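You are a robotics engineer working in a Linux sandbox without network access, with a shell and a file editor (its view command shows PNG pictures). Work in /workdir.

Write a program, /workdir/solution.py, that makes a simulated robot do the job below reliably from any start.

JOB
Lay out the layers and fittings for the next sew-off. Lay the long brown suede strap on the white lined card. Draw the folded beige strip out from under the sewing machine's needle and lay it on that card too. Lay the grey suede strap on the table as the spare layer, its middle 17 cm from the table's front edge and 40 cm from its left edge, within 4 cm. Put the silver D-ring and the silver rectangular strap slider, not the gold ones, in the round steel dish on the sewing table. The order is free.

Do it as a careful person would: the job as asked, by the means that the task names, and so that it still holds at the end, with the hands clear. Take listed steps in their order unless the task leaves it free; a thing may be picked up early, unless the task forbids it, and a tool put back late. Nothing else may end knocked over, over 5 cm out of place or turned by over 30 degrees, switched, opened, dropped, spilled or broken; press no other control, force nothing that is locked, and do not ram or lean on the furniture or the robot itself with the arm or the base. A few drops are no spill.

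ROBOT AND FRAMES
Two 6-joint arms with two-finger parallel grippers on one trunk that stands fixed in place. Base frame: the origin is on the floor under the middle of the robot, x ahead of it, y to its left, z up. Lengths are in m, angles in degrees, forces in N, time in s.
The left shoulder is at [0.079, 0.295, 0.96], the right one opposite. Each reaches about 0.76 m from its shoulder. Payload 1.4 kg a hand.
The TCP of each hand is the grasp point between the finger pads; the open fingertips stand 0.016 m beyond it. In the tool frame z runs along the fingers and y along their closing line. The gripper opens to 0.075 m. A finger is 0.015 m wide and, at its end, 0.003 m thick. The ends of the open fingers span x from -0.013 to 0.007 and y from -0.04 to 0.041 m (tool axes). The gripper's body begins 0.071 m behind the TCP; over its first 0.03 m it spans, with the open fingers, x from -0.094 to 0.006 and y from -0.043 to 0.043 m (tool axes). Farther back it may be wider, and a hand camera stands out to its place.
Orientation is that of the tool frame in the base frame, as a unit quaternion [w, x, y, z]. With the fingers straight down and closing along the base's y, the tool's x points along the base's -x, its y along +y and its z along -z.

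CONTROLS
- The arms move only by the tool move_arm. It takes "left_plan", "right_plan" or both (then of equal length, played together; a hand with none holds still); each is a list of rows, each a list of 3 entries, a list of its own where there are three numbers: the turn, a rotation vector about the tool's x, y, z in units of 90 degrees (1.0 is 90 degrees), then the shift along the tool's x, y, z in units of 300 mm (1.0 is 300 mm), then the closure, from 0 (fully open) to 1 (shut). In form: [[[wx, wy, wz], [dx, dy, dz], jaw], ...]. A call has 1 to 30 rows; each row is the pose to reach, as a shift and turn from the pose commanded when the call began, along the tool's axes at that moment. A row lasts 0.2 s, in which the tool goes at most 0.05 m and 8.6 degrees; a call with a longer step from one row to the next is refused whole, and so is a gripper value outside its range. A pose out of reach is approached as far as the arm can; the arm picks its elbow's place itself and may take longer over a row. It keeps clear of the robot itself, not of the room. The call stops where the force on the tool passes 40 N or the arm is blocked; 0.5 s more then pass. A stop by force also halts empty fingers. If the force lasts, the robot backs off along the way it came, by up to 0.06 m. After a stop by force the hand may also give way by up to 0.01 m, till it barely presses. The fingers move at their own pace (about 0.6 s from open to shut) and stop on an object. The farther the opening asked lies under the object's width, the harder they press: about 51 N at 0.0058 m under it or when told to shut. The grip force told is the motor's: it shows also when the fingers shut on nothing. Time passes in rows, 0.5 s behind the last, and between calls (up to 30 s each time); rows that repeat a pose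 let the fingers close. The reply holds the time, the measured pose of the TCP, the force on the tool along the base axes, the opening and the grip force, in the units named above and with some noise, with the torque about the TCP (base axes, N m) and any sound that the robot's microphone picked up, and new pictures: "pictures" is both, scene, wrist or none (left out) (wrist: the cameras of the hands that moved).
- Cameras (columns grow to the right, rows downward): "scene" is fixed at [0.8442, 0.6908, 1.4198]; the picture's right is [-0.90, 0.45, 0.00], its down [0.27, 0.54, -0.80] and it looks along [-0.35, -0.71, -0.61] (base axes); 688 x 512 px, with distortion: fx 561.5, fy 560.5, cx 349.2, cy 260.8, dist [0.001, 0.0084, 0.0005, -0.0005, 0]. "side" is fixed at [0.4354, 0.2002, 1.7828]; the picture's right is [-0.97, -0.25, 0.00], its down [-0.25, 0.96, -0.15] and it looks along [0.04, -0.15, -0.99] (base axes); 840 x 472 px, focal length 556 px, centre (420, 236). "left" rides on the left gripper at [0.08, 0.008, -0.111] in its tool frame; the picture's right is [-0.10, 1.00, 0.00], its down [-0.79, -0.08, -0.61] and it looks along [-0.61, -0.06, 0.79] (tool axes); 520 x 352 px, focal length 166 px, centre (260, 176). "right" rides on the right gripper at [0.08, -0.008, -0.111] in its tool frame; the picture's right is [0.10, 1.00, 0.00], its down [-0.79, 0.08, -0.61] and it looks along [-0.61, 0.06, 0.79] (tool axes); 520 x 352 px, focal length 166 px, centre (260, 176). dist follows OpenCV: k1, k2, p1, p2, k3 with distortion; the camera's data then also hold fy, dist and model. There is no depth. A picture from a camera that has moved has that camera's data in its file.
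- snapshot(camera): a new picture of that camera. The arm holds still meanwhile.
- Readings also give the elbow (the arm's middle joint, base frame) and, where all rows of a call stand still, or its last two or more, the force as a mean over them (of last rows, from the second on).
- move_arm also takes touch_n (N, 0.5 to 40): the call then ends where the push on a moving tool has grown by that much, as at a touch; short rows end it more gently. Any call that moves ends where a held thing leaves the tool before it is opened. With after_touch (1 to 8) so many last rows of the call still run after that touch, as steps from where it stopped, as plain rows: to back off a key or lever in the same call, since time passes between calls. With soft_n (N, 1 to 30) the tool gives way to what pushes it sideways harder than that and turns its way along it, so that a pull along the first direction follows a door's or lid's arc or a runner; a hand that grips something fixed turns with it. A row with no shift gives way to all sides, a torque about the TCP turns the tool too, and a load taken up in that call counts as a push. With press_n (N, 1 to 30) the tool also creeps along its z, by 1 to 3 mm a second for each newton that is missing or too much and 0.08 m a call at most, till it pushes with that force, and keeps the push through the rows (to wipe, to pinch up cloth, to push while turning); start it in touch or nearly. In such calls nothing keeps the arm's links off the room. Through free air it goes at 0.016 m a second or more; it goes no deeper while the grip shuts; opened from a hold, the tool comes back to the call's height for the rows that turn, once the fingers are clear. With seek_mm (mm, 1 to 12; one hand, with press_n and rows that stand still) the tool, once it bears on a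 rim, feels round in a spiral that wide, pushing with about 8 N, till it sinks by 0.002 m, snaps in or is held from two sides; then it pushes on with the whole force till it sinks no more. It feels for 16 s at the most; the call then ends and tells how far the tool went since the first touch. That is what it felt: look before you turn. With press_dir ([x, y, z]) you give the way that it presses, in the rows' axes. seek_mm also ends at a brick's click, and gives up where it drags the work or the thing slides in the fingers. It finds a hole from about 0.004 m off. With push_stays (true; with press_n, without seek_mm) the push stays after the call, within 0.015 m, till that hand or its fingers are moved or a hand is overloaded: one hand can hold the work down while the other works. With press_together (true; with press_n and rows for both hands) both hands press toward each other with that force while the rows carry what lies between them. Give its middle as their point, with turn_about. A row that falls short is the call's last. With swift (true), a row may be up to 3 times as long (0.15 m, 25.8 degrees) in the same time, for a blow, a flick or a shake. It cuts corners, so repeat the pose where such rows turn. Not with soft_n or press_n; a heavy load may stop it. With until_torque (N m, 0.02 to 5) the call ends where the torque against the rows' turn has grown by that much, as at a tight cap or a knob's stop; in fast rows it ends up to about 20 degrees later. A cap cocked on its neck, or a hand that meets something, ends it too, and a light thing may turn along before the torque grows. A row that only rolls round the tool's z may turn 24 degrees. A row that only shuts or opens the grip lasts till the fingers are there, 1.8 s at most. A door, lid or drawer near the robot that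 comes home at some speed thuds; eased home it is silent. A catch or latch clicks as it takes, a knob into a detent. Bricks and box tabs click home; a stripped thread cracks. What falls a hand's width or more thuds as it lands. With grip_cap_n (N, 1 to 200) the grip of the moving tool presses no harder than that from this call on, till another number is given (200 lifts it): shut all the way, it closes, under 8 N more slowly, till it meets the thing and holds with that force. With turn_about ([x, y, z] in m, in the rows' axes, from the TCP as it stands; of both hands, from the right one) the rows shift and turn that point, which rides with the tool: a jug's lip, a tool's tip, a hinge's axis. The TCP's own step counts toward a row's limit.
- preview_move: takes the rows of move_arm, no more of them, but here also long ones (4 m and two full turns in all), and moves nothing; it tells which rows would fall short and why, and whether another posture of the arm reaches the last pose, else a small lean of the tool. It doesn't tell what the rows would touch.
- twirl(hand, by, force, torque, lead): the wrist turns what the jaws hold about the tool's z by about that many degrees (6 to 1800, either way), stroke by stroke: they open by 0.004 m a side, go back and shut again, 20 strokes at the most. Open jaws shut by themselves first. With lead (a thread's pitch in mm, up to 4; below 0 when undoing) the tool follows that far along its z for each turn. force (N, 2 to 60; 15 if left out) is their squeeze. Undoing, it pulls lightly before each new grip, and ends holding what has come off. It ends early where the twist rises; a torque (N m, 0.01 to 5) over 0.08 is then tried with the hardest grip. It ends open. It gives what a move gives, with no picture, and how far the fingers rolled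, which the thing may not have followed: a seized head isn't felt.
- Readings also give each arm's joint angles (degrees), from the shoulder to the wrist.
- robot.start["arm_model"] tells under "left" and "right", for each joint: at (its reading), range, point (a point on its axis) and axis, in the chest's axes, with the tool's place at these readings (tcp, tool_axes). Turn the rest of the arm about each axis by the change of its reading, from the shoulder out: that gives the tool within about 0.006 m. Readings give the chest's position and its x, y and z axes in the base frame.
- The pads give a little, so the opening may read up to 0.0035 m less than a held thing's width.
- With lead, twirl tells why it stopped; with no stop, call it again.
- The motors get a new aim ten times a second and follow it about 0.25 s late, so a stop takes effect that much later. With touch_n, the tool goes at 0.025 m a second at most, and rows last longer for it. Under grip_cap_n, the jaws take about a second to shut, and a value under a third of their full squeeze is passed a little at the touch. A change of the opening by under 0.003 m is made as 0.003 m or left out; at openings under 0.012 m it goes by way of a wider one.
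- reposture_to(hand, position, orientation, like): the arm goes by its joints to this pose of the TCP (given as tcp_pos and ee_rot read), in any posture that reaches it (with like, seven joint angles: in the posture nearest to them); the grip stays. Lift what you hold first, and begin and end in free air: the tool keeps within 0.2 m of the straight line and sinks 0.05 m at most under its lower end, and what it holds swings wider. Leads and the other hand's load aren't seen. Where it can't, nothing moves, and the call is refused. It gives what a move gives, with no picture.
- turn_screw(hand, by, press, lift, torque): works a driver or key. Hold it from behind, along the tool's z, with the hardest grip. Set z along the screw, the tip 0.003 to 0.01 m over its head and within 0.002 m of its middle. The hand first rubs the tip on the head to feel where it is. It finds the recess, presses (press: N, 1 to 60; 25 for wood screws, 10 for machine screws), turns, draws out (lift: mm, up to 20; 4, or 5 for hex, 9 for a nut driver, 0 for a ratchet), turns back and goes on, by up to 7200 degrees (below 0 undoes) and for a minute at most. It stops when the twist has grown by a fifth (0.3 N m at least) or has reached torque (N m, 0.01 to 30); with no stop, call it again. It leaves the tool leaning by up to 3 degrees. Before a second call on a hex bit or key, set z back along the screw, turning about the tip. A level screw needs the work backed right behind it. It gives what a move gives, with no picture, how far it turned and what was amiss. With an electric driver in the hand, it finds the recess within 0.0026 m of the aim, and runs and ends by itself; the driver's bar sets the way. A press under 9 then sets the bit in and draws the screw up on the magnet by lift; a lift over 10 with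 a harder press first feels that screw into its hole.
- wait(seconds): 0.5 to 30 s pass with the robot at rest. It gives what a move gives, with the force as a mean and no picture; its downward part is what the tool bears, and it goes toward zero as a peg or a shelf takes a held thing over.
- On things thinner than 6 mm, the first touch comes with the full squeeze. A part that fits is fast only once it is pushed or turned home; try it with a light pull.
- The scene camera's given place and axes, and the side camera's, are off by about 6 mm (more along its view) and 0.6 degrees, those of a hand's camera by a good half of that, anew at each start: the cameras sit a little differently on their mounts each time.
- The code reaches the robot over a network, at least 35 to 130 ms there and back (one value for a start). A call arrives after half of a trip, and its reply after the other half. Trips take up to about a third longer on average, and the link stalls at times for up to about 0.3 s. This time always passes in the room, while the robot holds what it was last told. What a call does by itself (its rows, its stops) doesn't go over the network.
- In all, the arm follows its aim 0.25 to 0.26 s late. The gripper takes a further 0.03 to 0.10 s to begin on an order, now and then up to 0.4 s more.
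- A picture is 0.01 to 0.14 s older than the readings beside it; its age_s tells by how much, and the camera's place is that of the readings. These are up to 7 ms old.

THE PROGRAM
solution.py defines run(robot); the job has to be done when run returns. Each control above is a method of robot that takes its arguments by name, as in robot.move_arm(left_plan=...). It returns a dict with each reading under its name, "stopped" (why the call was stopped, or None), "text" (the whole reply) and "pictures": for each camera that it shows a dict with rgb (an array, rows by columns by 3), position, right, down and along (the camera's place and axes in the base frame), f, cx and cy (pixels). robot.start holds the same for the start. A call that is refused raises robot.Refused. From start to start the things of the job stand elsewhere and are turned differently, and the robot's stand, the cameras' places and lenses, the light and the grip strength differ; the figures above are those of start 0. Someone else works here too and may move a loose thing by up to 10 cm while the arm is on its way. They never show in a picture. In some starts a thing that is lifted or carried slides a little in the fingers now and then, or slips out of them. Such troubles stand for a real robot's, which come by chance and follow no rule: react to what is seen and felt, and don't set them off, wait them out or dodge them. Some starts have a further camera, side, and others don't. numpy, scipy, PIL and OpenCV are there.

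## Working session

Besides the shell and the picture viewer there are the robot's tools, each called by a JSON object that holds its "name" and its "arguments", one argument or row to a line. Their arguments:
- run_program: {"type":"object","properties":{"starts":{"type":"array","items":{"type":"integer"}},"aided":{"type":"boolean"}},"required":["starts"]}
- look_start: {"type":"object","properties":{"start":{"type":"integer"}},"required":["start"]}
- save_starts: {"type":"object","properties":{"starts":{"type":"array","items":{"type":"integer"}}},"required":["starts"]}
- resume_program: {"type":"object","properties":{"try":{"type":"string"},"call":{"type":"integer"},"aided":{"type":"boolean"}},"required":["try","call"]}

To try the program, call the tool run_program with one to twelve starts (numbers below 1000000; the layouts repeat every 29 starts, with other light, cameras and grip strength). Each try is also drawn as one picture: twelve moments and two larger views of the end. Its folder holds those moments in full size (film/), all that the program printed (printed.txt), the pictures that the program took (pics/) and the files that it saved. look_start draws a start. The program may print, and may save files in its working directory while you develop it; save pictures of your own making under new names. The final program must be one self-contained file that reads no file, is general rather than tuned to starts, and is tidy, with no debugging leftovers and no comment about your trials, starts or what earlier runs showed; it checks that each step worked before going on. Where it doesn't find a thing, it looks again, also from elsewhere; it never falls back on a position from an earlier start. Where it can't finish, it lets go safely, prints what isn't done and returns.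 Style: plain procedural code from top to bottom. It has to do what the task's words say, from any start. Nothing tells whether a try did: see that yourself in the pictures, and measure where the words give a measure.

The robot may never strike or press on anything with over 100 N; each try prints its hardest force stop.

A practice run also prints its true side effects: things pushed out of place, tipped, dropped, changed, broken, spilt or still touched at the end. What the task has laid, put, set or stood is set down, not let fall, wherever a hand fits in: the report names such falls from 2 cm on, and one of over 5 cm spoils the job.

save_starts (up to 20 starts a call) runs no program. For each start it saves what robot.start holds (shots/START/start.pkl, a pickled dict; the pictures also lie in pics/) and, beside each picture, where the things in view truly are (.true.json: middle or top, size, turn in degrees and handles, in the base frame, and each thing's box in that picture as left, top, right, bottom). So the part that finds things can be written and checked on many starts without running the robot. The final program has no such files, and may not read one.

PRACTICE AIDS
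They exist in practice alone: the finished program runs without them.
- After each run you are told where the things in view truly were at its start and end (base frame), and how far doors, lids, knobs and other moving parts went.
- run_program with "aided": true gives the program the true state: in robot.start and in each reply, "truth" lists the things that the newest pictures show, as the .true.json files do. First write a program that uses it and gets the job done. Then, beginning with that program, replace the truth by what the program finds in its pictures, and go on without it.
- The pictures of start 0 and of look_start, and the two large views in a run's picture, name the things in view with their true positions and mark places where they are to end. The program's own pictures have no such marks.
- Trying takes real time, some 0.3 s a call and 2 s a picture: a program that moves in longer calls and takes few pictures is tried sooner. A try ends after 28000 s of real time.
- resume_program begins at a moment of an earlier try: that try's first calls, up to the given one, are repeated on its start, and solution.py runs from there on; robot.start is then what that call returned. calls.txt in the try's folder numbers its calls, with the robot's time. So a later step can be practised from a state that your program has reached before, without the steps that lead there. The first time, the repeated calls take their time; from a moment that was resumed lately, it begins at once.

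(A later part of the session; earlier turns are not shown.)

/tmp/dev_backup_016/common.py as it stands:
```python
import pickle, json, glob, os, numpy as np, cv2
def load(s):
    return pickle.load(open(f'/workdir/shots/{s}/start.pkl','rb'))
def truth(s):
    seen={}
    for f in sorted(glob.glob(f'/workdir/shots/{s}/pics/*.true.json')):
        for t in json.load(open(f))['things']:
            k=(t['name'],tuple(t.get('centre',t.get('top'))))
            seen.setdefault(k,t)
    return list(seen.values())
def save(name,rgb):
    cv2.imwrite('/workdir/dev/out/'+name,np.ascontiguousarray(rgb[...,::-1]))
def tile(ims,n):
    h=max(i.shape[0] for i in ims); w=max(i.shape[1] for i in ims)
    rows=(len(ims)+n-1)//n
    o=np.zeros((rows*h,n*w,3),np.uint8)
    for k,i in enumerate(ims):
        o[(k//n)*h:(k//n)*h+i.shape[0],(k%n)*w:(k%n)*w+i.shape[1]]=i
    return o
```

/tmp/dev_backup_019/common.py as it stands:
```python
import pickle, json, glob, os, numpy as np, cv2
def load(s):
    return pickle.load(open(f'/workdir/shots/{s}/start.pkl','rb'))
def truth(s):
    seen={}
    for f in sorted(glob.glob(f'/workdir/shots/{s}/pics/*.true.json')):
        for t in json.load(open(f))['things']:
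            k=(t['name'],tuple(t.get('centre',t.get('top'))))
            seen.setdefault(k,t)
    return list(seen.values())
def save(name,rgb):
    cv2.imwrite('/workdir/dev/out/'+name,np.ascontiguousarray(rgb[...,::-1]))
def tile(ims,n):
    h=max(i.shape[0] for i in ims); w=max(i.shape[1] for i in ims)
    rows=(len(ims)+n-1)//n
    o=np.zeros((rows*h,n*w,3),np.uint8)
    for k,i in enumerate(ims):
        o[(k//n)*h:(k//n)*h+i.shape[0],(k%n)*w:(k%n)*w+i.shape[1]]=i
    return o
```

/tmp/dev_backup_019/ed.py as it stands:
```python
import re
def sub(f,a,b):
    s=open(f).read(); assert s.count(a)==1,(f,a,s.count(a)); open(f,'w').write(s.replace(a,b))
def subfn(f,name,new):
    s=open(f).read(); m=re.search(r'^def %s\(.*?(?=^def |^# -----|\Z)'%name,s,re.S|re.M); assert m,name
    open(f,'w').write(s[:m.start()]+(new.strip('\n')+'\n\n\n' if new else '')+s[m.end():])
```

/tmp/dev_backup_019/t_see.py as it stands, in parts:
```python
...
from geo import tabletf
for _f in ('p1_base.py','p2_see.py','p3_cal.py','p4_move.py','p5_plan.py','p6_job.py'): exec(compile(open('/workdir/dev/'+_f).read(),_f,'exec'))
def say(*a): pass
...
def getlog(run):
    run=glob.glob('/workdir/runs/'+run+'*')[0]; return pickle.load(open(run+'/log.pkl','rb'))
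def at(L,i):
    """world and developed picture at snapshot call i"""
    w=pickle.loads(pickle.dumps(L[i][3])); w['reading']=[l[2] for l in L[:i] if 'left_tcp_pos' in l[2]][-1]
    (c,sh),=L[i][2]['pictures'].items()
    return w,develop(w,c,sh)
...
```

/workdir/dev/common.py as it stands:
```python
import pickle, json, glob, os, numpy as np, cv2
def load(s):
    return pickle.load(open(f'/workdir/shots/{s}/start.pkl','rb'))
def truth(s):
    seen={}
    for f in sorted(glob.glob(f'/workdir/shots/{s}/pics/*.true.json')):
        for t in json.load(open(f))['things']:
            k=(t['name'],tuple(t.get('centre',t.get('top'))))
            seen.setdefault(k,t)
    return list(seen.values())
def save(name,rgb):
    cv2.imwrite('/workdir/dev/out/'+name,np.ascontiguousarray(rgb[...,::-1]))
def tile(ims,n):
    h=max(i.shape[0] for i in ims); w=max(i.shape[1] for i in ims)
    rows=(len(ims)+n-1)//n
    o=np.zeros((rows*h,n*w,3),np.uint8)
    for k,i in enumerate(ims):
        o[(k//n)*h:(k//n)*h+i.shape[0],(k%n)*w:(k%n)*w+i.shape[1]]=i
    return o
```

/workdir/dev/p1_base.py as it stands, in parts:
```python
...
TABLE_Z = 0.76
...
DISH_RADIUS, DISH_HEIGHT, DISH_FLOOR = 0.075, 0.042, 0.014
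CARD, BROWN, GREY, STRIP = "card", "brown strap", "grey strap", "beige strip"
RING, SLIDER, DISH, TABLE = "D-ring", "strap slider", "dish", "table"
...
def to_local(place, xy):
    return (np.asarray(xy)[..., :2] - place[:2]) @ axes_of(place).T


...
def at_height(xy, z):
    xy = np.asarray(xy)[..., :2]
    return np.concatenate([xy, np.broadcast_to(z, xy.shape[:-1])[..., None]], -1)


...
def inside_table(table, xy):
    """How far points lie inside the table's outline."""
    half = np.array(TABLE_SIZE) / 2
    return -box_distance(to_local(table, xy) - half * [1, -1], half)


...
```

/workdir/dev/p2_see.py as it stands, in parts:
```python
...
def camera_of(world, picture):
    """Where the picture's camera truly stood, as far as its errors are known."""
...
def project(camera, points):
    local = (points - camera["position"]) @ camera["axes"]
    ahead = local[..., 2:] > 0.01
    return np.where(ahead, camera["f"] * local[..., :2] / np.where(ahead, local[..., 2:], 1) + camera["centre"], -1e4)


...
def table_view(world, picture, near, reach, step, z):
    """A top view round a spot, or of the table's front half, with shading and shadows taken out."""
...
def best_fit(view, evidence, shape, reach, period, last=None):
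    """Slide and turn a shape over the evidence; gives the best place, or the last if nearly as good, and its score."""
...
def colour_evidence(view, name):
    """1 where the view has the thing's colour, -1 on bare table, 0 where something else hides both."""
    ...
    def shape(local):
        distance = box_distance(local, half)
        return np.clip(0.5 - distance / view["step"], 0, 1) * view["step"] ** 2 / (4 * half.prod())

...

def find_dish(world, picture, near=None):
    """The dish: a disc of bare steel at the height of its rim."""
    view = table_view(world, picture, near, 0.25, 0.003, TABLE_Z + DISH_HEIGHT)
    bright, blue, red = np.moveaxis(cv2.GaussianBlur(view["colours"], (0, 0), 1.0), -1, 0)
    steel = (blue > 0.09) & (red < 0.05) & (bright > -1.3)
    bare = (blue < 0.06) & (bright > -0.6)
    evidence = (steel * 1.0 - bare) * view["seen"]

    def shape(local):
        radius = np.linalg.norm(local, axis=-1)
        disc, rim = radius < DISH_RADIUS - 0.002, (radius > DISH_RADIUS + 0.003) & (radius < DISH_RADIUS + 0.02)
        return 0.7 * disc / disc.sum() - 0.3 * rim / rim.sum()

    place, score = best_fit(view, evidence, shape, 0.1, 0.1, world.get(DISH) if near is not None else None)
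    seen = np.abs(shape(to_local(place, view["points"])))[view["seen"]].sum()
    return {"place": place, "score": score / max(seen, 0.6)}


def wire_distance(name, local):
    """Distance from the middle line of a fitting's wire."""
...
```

```bash
cd /workdir/dev && python3 - <<'EOF'
from ed import *
sub('p2_see.py','''    seen = np.abs(shape(to_local(place, view["points"])))[view["seen"]].sum()
    return {"place": place, "score": score / max(seen, 0.6)}
''','''    hidden = ~view["seen"] & (inside_table(world[TABLE], view["points"]) > 0)
    return {"place": place, "score": score / max(1 - np.abs(shape(to_local(place, view["points"])))[hidden].sum(), 0.6)}
''')
EOF
export OMP_NUM_THREADS=1 OPENBLAS_NUM_THREADS=1; python3 t_d.py 2>/dev/null; cat > t_d2.py <<'EOF'
from t_see import *
ims=[]
for a in sys.argv[1:]:
    run,i=a.split(':'); i=int(i); L=getlog(run); w,p=at(L,i); f=find_dish(w,p,w[DISH]); im=L[i][2]['pictures'][p['name']]['rgb'].copy()
    t=np.linspace(0,6.3,40); im[p['free']==0]//=2
    for pl,col in ((f['place'],(255,0,0)),(w[DISH],(0,255,0))):
        c=project(camera_of(w,p),at_height(pl[:2]+0.075*np.c_[np.cos(t),np.sin(t)],0.802)).astype(np.int32); cv2.polylines(im,[c],True,col,1)
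    ims.append(im)
save('a.png',tile(ims,2))
EOF
python3 t_d2.py 027_start209:38 027_start204:63
```

```text
survey 217 107 good [0.45 0.59 0.76 0.87 0.95] err [12. 41. 54.] bad [(0.72, 67, '203', 20, 'right'), (0.68, 69, '220', 16, 'left'), (0.67, 860, '210', 32, 'right'), (0.67, 847, '239', 32, 'right'), (0.66, 827, '210', 29, 'right')]
hover 54 0 good [0.71 0.75 0.84 0.9  0.97] err [ 5.  9. 10.] bad []
other 183 14 good [0.09 0.21 0.72 0.9  0.98] err [ 5.  9. 19.] bad [(0.81, 24, '209', 38, 'right'), (0.75, 30, '204', 63, 'right'), (0.47, 144, '212', 88, 'side'), (0.46, 239, '222', 86, 'side'), (0.3, 284, '212', 89, 'scene')]
absent 17 234 good [0.   0.03 0.17 0.21 0.36] err [0. 0. 0.] bad [(0.73, 547, '211', 38, 'right'), (0.71, 408, '204', 114, 'right'), (0.69, 356, '204', 73, 'right'), (0.69, 235, '203', 87, 'side'), (0.66, 347, '204', 99, 'right')]Traceback (most recent call last):
  File "/workdir/dev/t_d2.py", line 4, in <module>
    run,i=a.split(':'); i=int(i); L=getlog(run); w,p=at(L,i); f=find_dish(w,p,w[DISH]); im=L[i][2]['pictures'][p['name']]['rgb'].copy()
                                                     ~~^^^^^
  File "/workdir/dev/t_see.py", line 37, in at
    w=pickle.loads(pickle.dumps(L[i][3])); w['reading']=[l[2] for l in L[:i] if 'left_tcp_pos' in l[2]][-1]
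                                           ~^^^^^^^^^^^
TypeError: 'NoneType' object does not support item assignment
```

View /workdir/dev/out/a.png

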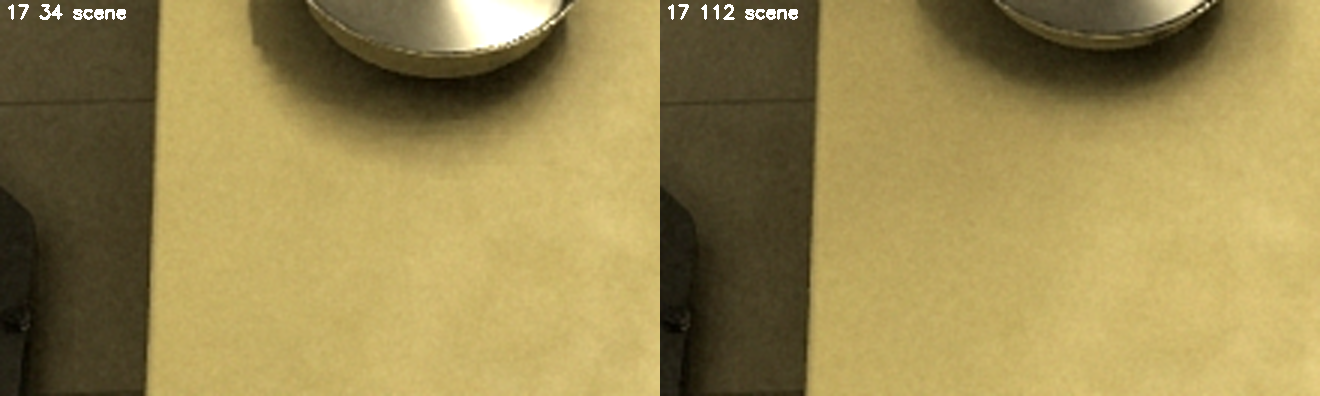

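```bash
cd /workdir/dev && cat > t_d2.py <<'EOF'
from t_see import *
ims=[]
for a in sys.argv[1:]:
    run,i,dy=a.split(':'); i=int(i); L=getlog(run); w,p=at(L,i)
    f=max((find_dish(w,p,w[DISH][:2]+[0,s*float(dy)]) for s in (-1,1)),key=lambda f:np.nan_to_num(f['score'])); im=L[i][2]['pictures'][p['name']]['rgb'].copy()
    t=np.linspace(0,6.3,40); im[p['free']==0]//=2
    for pl,col in ((f['place'],(255,0,0)),(w[DISH],(0,255,0))):
        c=project(camera_of(w,p),at_height(pl[:2]+0.075*np.c_[np.cos(t),np.sin(t)],0.802)).astype(np.int32); cv2.polylines(im,[c],True,col,1)
    ims.append(cv2.resize(im,(416,282)))
save('a.png',tile(ims,3))
EOF
python3 t_d2.py 027_start209:38:0 025_start204:63:0 027_start211:38:0.36 025_start204:114:0.36 025_start203:87:0.36 2>&1 | tail -1
```

```text
  return 0.7 * disc / disc.sum() - 0.3 * rim / rim.sum()
```

View /workdir/dev/out/a.png

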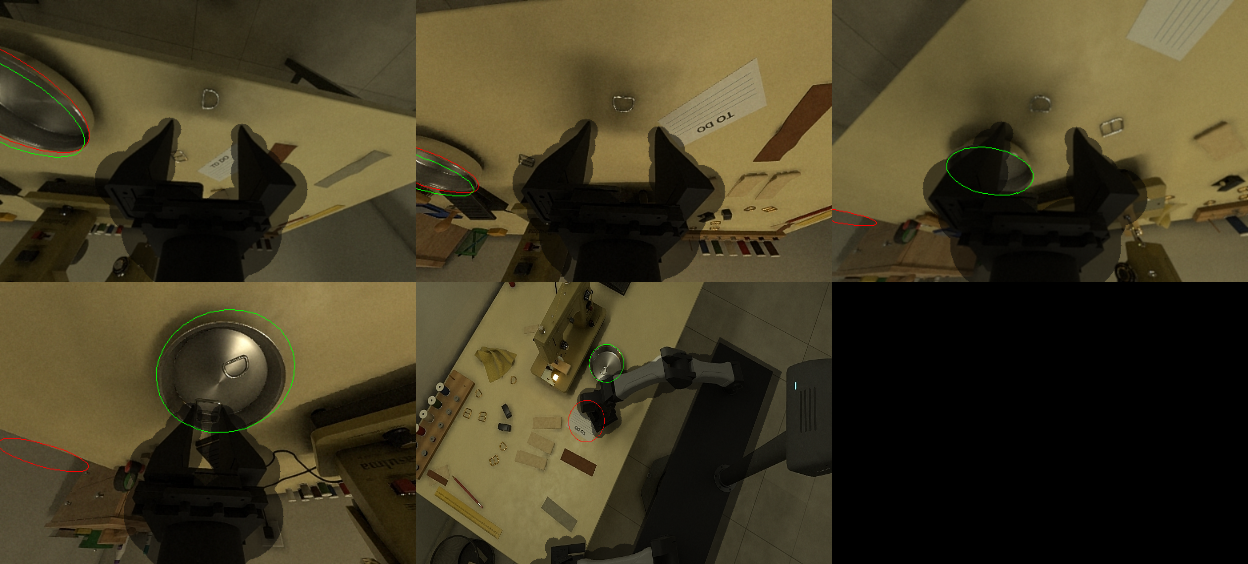

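```bash
cd /workdir/dev && python3 - <<'EOF'
from ed import *
subfn('p2_see.py','find_dish','''
def find_dish(world, picture, near=None):
    """The dish: a disc of bare steel at the height of its rim, seen from well above."""
    view = table_view(world, picture, near, 0.25, 0.003, TABLE_Z + DISH_HEIGHT)
    rays = view["camera"]["position"] - view["points"]
    seen = view["seen"] & (rays[..., 2] > 0.42 * np.linalg.norm(rays, axis=-1))
    bright, blue, red = np.moveaxis(cv2.GaussianBlur(view["colours"], (0, 0), 1.0), -1, 0)
    steel = (blue > 0.09) & (red < 0.05) & (bright > -1.3) & (colour_evidence(view, CARD) * (bright > -0.1) <= 0)
    bare = (blue < 0.06) & (bright > -0.6)

    def shape(local):
        radius = np.linalg.norm(local, axis=-1)
        disc, rim = radius < DISH_RADIUS - 0.002, (radius > DISH_RADIUS + 0.003) & (radius < DISH_RADIUS + 0.02)
        return 0.7 * disc / disc.sum() - 0.3 * rim / rim.sum()

    place, score = best_fit(view, (steel * 1.0 - bare) * seen, shape, 0.1, 0.1, world.get(DISH) if near is not None else None)
    hidden = ~seen & (inside_table(world[TABLE], view["points"]) > 0)
    return {"place": place, "score": score / max(1 - np.abs(shape(to_local(place, view["points"])))[hidden].sum(), 0.6)}
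''')
EOF
export OMP_NUM_THREADS=1 OPENBLAS_NUM_THREADS=1; python3 t_d.py 2>/dev/null; sed -i 's/ & (colour_evidence(view, CARD) \* (bright > -0.1) <= 0)/ \& (bright < 0)/' p2_see.py;  python3 t_d.py 2>/dev/null
```

```text
survey 221 103 good [0.15 0.38 0.6  0.72 0.89] err [11. 39. 51.] bad [(0.65, 846, '209', 4, 'left'), (0.57, 71, '213', 13, 'left'), (0.51, 921, '216', 34, 'scene'), (0.51, 835, '213', 4, 'left'), (0.45, 67, '203', 20, 'right')]
hover 54 0 good [0.54 0.66 0.71 0.79 0.92] err [ 5.  9. 10.] bad []
other 187 10 good [0.08 0.11 0.49 0.68 0.9 ] err [ 5.  9. 10.] bad [(0.8, 24, '209', 38, 'right'), (0.4, 261, '220', 91, 'side'), (0.3, 284, '212', 89, 'scene'), (0.26, 288, '204', 60, 'right'), (0.24, 256, '203', 38, 'right')]
absent 18 233 good [0.   0.   0.13 0.17 0.26] err [0. 0. 0.] bad [(0.45, 255, '220', 87, 'side'), (0.42, 322, '211', 85, 'side'), (0.4, 522, '204', 85, 'scene'), (0.39, 581, '204', 111, 'scene'), (0.37, 599, '220', 92, 'scene')]
survey 218 106 good [0.15 0.4  0.58 0.72 0.91] err [12. 41. 51.] bad [(0.65, 846, '209', 4, 'left'), (0.57, 71, '213', 13, 'left'), (0.55, 350, '239', 36, 'side'), (0.52, 310, '222', 20, 'right'), (0.51, 921, '216', 34, 'scene')]
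hover 54 0 good [0.57 0.66 0.71 0.79 0.93] err [ 5.  9. 10.] bad []
other 187 10 good [0.08 0.11 0.45 0.71 0.91] err [ 5.  9. 10.] bad [(0.81, 24, '209', 38, 'right'), (0.4, 261, '220', 91, 'side'), (0.3, 284, '212', 89, 'scene'), (0.26, 288, '204', 60, 'right'), (0.24, 302, '215', 74, 'right')]
absent 18 233 good [0.   0.   0.12 0.15 0.26] err [0. 0. 0.] bad [(0.45, 255, '220', 87, 'side'), (0.42, 322, '211', 85, 'side'), (0.4, 522, '204', 85, 'scene'), (0.39, 581, '204', 111, 'scene'), (0.38, 227, '203', 87, 'side')]
```

```bash
cd /workdir/dev; ls; wc -l p*.py devwrap.py; cat build.sh; cat p1_base.py
```

```text
build.sh
calfit.py
calfit2.py
calls.py
cj.py
common.py
devwrap.py
e1.py
e2.py
ed.py
edgefit.py
endv.py
explib.py
feat.py
fstat.py
gaps.py
geo.py
jj.py
jumps.py
kin.py
mkfit.py
out
ov.py
p1_base.py
p2_see.py
p3_cal.py
p4_move.py
p5_plan.py
p6_job.py
perr.py
pics.py
rep.py
resume.py
score.py
sv.py
t_body.py
t_cal.py
t_col.py
t_d.py
t_d2.py
t_dish.py
t_end.py
t_end10.py
t_end2.py
t_end3.py
t_end5.py
t_end6.py
t_end7.py
t_end8.py
t_end9.py
t_far.py
t_fit.py
t_fit2.py
t_fit3.py
t_fit4.py
t_g.py
t_look7.py
t_plan.py
t_plan2.py
t_reach.py
t_reg.py
t_see.py
t_share.py
t_strip.py
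t_strip2.py
t_strip3.py
t_survey.py
t_table.py
t_vis.py
tdstat.py
tips.py
truepose.py
tv.py
x1.py
x2.py
x3.py
x4.py
x5.py
x5a.py
x6.py
x7.py
zoom.py
zz.py
  192 p1_base.py
  333 p2_see.py
  142 p3_cal.py
  232 p4_move.py
  125 p5_plan.py
  398 p6_job.py
   18 perr.py
   11 pics.py
   34 devwrap.py
 1485 total
#!/bin/bash
cd /workdir/dev
cat p1_base.py p2_see.py p3_cal.py p4_move.py p5_plan.py p6_job.py "$@" devwrap.py > ../solution.py
python3 -m py_compile ../solution.py
"""Lay out the suede layers and the silver fittings on the sewing table.

The hand cameras first survey the table, which also shows how far each hand truly is from its
readings. Each thing is then looked at from close by, pinched, carried low, set down and checked.
Lengths are in m and angles in radians; a "place" is (x, y, yaw) in the base frame.
"""
import cv2
import numpy as np
from scipy.spatial import KDTree
from scipy.spatial.transform import Rotation, Slerp

DEG = np.pi / 180
UP = np.array([0.0, 0.0, 1.0])
HANDS = ("left", "right")

# The table and the things on it. Table axes start at its front left corner, x going back, y left.
TABLE_Z = 0.76
TABLE_SIZE = (0.85, 1.52)
SPARE_SPOT = (0.17, -0.40)
BED_Z = TABLE_Z + 0.061
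DISH_RADIUS, DISH_HEIGHT, DISH_FLOOR = 0.075, 0.042, 0.014
CARD, BROWN, GREY, STRIP = "card", "brown strap", "grey strap", "beige strip"
RING, SLIDER, DISH, TABLE = "D-ring", "strap slider", "dish", "table"
FITTINGS = (RING, SLIDER)
DESTINATION = {RING: DISH, SLIDER: DISH, STRIP: CARD, BROWN: CARD, GREY: TABLE}
COVERS = {CARD: (BROWN, STRIP), BROWN: (STRIP,), STRIP: (BROWN,)}
SIZE = {CARD: (0.127, 0.076), BROWN: (0.150, 0.045), GREY: (0.150, 0.045), STRIP: (0.126, 0.038),
        RING: (0.031, 0.025), SLIDER: (0.036, 0.031), DISH: (0.150, 0.150)}
TOP = {CARD: 0.001, BROWN: 0.002, GREY: 0.002, STRIP: 0.014, RING: 0.002, SLIDER: 0.002, DISH: DISH_HEIGHT, TABLE: 0}

# The sewing machine's bed, head, tension dial and pillar, as boxes (low and high corner) in the axes of
# the strip's near end: x runs along the strip to the needle, z is the height above the floor.
MACHINE = "machine"
MACHINE_BOXES = np.array([[[-0.027, -0.295, 0.76], [0.17, 0.085, BED_Z]], [[0.036, -0.295, 0.875], [0.13, 0.04, 1.15]],
                          [[0.012, -0.055, 0.908], [0.05, -0.021, 0.944]], [[0.002, -0.36, 0.76], [0.13, -0.075, 1.1]]])

# The strip is taken in two steps. Held by its fold, it is slid along the bed till it is clear of the needle;
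# then it is pinched on its flat part and lifted off. Each step has the distances from the strip's end that
# will do, the best tilt of the hand, and the hand's path (how far toward the table's front, how far up).
DRAW = {"depths": np.arange(0, 0.015, 0.002), "tilt": 62 * DEG, "path": ((0.035, 0.016), (0.095, 0.016), (0.070, 0.004))}
LIFT = {"depths": (0.026, 0.030, 0.034), "tilt": 44 * DEG, "path": ((0.02, 0.025), (0.085, 0.031))}

# Brightness, blueness and redness, as logarithms of the ratio to the table top's.
COLOUR = {CARD: (0.10, 0.30, -0.07), BROWN: (-0.78, -0.41, 0.33), GREY: (-0.29, 0.09, -0.015),
          TABLE: (0.7, -0.15, 0.02)}
COLOUR_WEIGHT = np.array([0.6, 2.5, 4.0], np.float32)
SHADOW_PROOF = np.array([[0.35, -0.37, 0], [0, 2.5, 0], [0, 0, 4.0]], np.float32)

LEAST_SCORE = {CARD: 0.3, BROWN: 0.4, GREY: 0.35, STRIP: 0.35, RING: 0.6, SLIDER: 0.6, DISH: 0.55, MACHINE: 0.35}
LEAST_SCORE_IN_DISH = 0.42

# Each hand's survey: a spot's distance from the front edge and from the arm's foot toward the other arm,
# the camera's distance from it, and the hand's heading toward the other arm and its tilt, in degrees.
SURVEY = [(0.10, -0.15, 0.34, -20, 0), (0.12, 0.0, 0.23, 50, 0), (0.10, 0.14, 0.22, -45, 0), (0.12, 0.30, 0.32, 20, 0),
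          (0.30, 0.22, 0.36, 10, 20)]

# The shelf that carries the arms (middle, half size), and the hand in tool axes.
SHELF = np.array([[0.028, 0.0, 0.83], [0.128, 0.43, 0.032]])
CAMERA = np.array([0.08, 0.0, -0.111])
TIP_CORNERS = np.array([[0.0055, -0.0395, 0.016], [0.0055, 0.0395, 0.016]])
TIP = np.array([0.0, 0.0, 0.016])
WRIST = np.array([-0.044, 0.0, -0.183])
FULL_GAP, EMPTY_GAP = 0.075, 0.0003
FULL_SQUEEZE, FOLD_SQUEEZE = 200, 6  # in N; the strip's fold is held without crushing it, or it may catch on a finger
TILTS = np.arange(-25, 46, 5) * DEG
PARKED = np.radians([-35, 8, 88, 78, 90, 0])
STEADY_BEND = 35 * DEG  # with a straighter elbow the arm sways and misjudges forces
JOINTS = [0, 1, 3, 4, 5, 6]
FINGER_BALLS = np.array([[-0.003, 0.003, 0.008, 0.009], [-0.007, 0.008, -0.012, 0.015], [-0.015, 0.012, -0.035, 0.021],
                         [-0.005, 0.02, -0.057, 0.018], [-0.042, 0.02, -0.058, 0.02], [-0.08, 0.02, -0.058, 0.018]])
HAND_BALLS = np.array([[-0.015, 0.022, -0.083, 0.026], [-0.073, 0.022, -0.083, 0.026], [-0.044, 0.005, -0.125, 0.034],
                       [0.03, 0.005, -0.125, 0.022], [0.092, 0.008, -0.122, 0.026]])


# ---------------------------------------------------------------- geometry

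def turn(vector):
    return Rotation.from_rotvec(vector).as_matrix()


def turn_vector(matrix):
    return Rotation.from_matrix(matrix).as_rotvec()


def wrap(angle, period=2 * np.pi):
    return (angle + period / 2) % period - period / 2


def axes_of(place):
    return np.array([[np.cos(place[2]), np.sin(place[2])], [-np.sin(place[2]), np.cos(place[2])]])


def to_local(place, xy):
    return (np.asarray(xy)[..., :2] - place[:2]) @ axes_of(place).T


def to_base(place, xy):
    return np.asarray(xy) @ axes_of(place) + place[:2]


def at_height(xy, z):
    xy = np.asarray(xy)[..., :2]
    return np.concatenate([xy, np.broadcast_to(z, xy.shape[:-1])[..., None]], -1)


def box_distance(local, half):
    """Signed distance of points from a box that is centred on the origin."""
    over = np.abs(local) - half
    return np.linalg.norm(np.maximum(over, 0), axis=-1) + np.minimum(over.max(-1), 0)


def inside_table(table, xy):
    """How far points lie inside the table's outline."""
    half = np.array(TABLE_SIZE) / 2
    return -box_distance(to_local(table, xy) - half * [1, -1], half)


def footprint_distance(world, name, xy):
    """Signed distance of points from a thing's outline."""
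    local = to_local(world[name], xy)
    return np.linalg.norm(local, axis=-1) - DISH_RADIUS if name == DISH else box_distance(local, np.array(SIZE[name]) / 2)


# ---------------------------------------------------------------- the arms' kinematics

def read_arm(start, hand):
    """The arm's model in the base frame, with its errors still unknown."""
    model, chest = start["arm_model"][hand], np.array(start["chest position"])
    axes = np.array(model["axis"])[JOINTS]
    return {"at": np.radians(model["at"])[JOINTS], "range": np.radians(model["range"])[JOINTS],
            "point": np.array(model["point"])[JOINTS] + chest,
            "axis": axes / np.linalg.norm(axes, axis=1, keepdims=True),
            "tcp": model["tcp"] + chest, "tool": turn(turn_vector(np.transpose(model["tool_axes"]))),
            "joint error": np.zeros(6), "shift": np.zeros(3), "mount error": np.zeros(3)}


def forward(arm, joints, true=True):
    """TCP, tool axes, joint places and joint axes at rows of joint readings: truly, or as read."""
    change = np.atleast_2d(joints) - arm["at"] + true * arm["joint error"]
    rotation = np.tile(np.eye(3), (len(change), 1, 1))
    shift = np.tile(true * arm["shift"], (len(change), 1))
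    points, axes = [], []
    for j in range(6):
        points.append(rotation @ arm["point"][j] + shift)
        axes.append(rotation @ arm["axis"][j])
        rotation = rotation @ turn(change[:, j, None] * arm["axis"][j])
        shift = points[-1] - rotation @ arm["point"][j]
    return rotation @ arm["tcp"] + shift, rotation @ arm["tool"], np.stack(points, 1), np.stack(axes, 1)


def inverse(arm, tips, tools, joints=None, bend=0.0):
    """Joint readings that truly bring the fingertips to these poses, and whether each is reached.

    Where a joint comes to its end, or the elbow to this least bend, the hand's direction gives way before its place does.
    """
    tools = np.reshape(tools, (-1, 3, 3))
    if joints is None:
        wrists = tips + tools @ WRIST - arm["point"][0]
        joints = np.tile(np.radians([0, 40, 75, 45, 90, 0]), (len(tools), 1))
        joints[:, 0] = np.arctan2(wrists[:, 1], wrists[:, 0]) * arm["axis"][0, 2]
    low, high = arm["range"].T + np.radians([[3, 3, 16, 4, 8, 4], [-3, -3, -12, -4, -8, -4]])
    low[2] = max(low[2], bend)
    for _ in range(25):
        tcp, tool, points, axes = forward(arm, joints)
        reached = tcp + tool @ TIP
        miss = np.c_[tips - reached, 0.05 * turn_vector(tools @ tool.transpose(0, 2, 1))]
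        jacobian = np.concatenate([np.cross(axes, reached[:, None] - points), 0.05 * axes], 2)
        for _ in range(2):
            step = np.linalg.solve(jacobian @ jacobian.transpose(0, 2, 1) + 1e-4 * np.eye(6), jacobian @ miss[..., None])[..., 0]
            jacobian[(joints <= low) & (step < 0) | (joints >= high) & (step > 0)] = 0
        joints = np.clip(joints + step / np.maximum(1, 2 * np.abs(step).max(1, keepdims=True)), low, high)
    return joints, np.linalg.norm(miss, axis=1) < 0.0004


def hand_axes(heading, tilt, lean=0.0):
    """Tool axes: fingers down and closing across the heading, then tilted ahead and leant sideways."""
    angles = np.stack(np.broadcast_arrays(heading, lean, -np.asarray(tilt)), -1)
    return Rotation.from_euler("ZXY", angles).as_matrix() @ np.diag([-1.0, 1.0, -1.0])


def body_spheres(arm, joints, gap=FULL_GAP, load=()):
    """Centres and radii of balls that cover the load, hand, forearm and upper arm at rows of joint readings."""
    tcp, tool, points, axes = forward(arm, joints)
    half = np.vstack([FINGER_BALLS + [0, gap / 2, 0, 0], HAND_BALLS])
    balls = np.vstack([*load, half, half * [1, -1, 1, 1]])
    hand = tcp[:, None] + balls[:, :3] @ tool.transpose(0, 2, 1)
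    wrist = points[:, 4, None] + axes[:, 4, None] * arm["axis"][0, 2] * np.array([[0.03], [-0.02]])
    share = np.linspace(0, 1, 6)[:, None]
    links = [points[:, j, None] * share + points[:, j + 1, None] * (1 - share) for j in (2, 1)]
    return np.concatenate([hand, wrist, *links], 1), np.concatenate([balls[:, 3], [0.04] * 2, [0.045] * 12])
```

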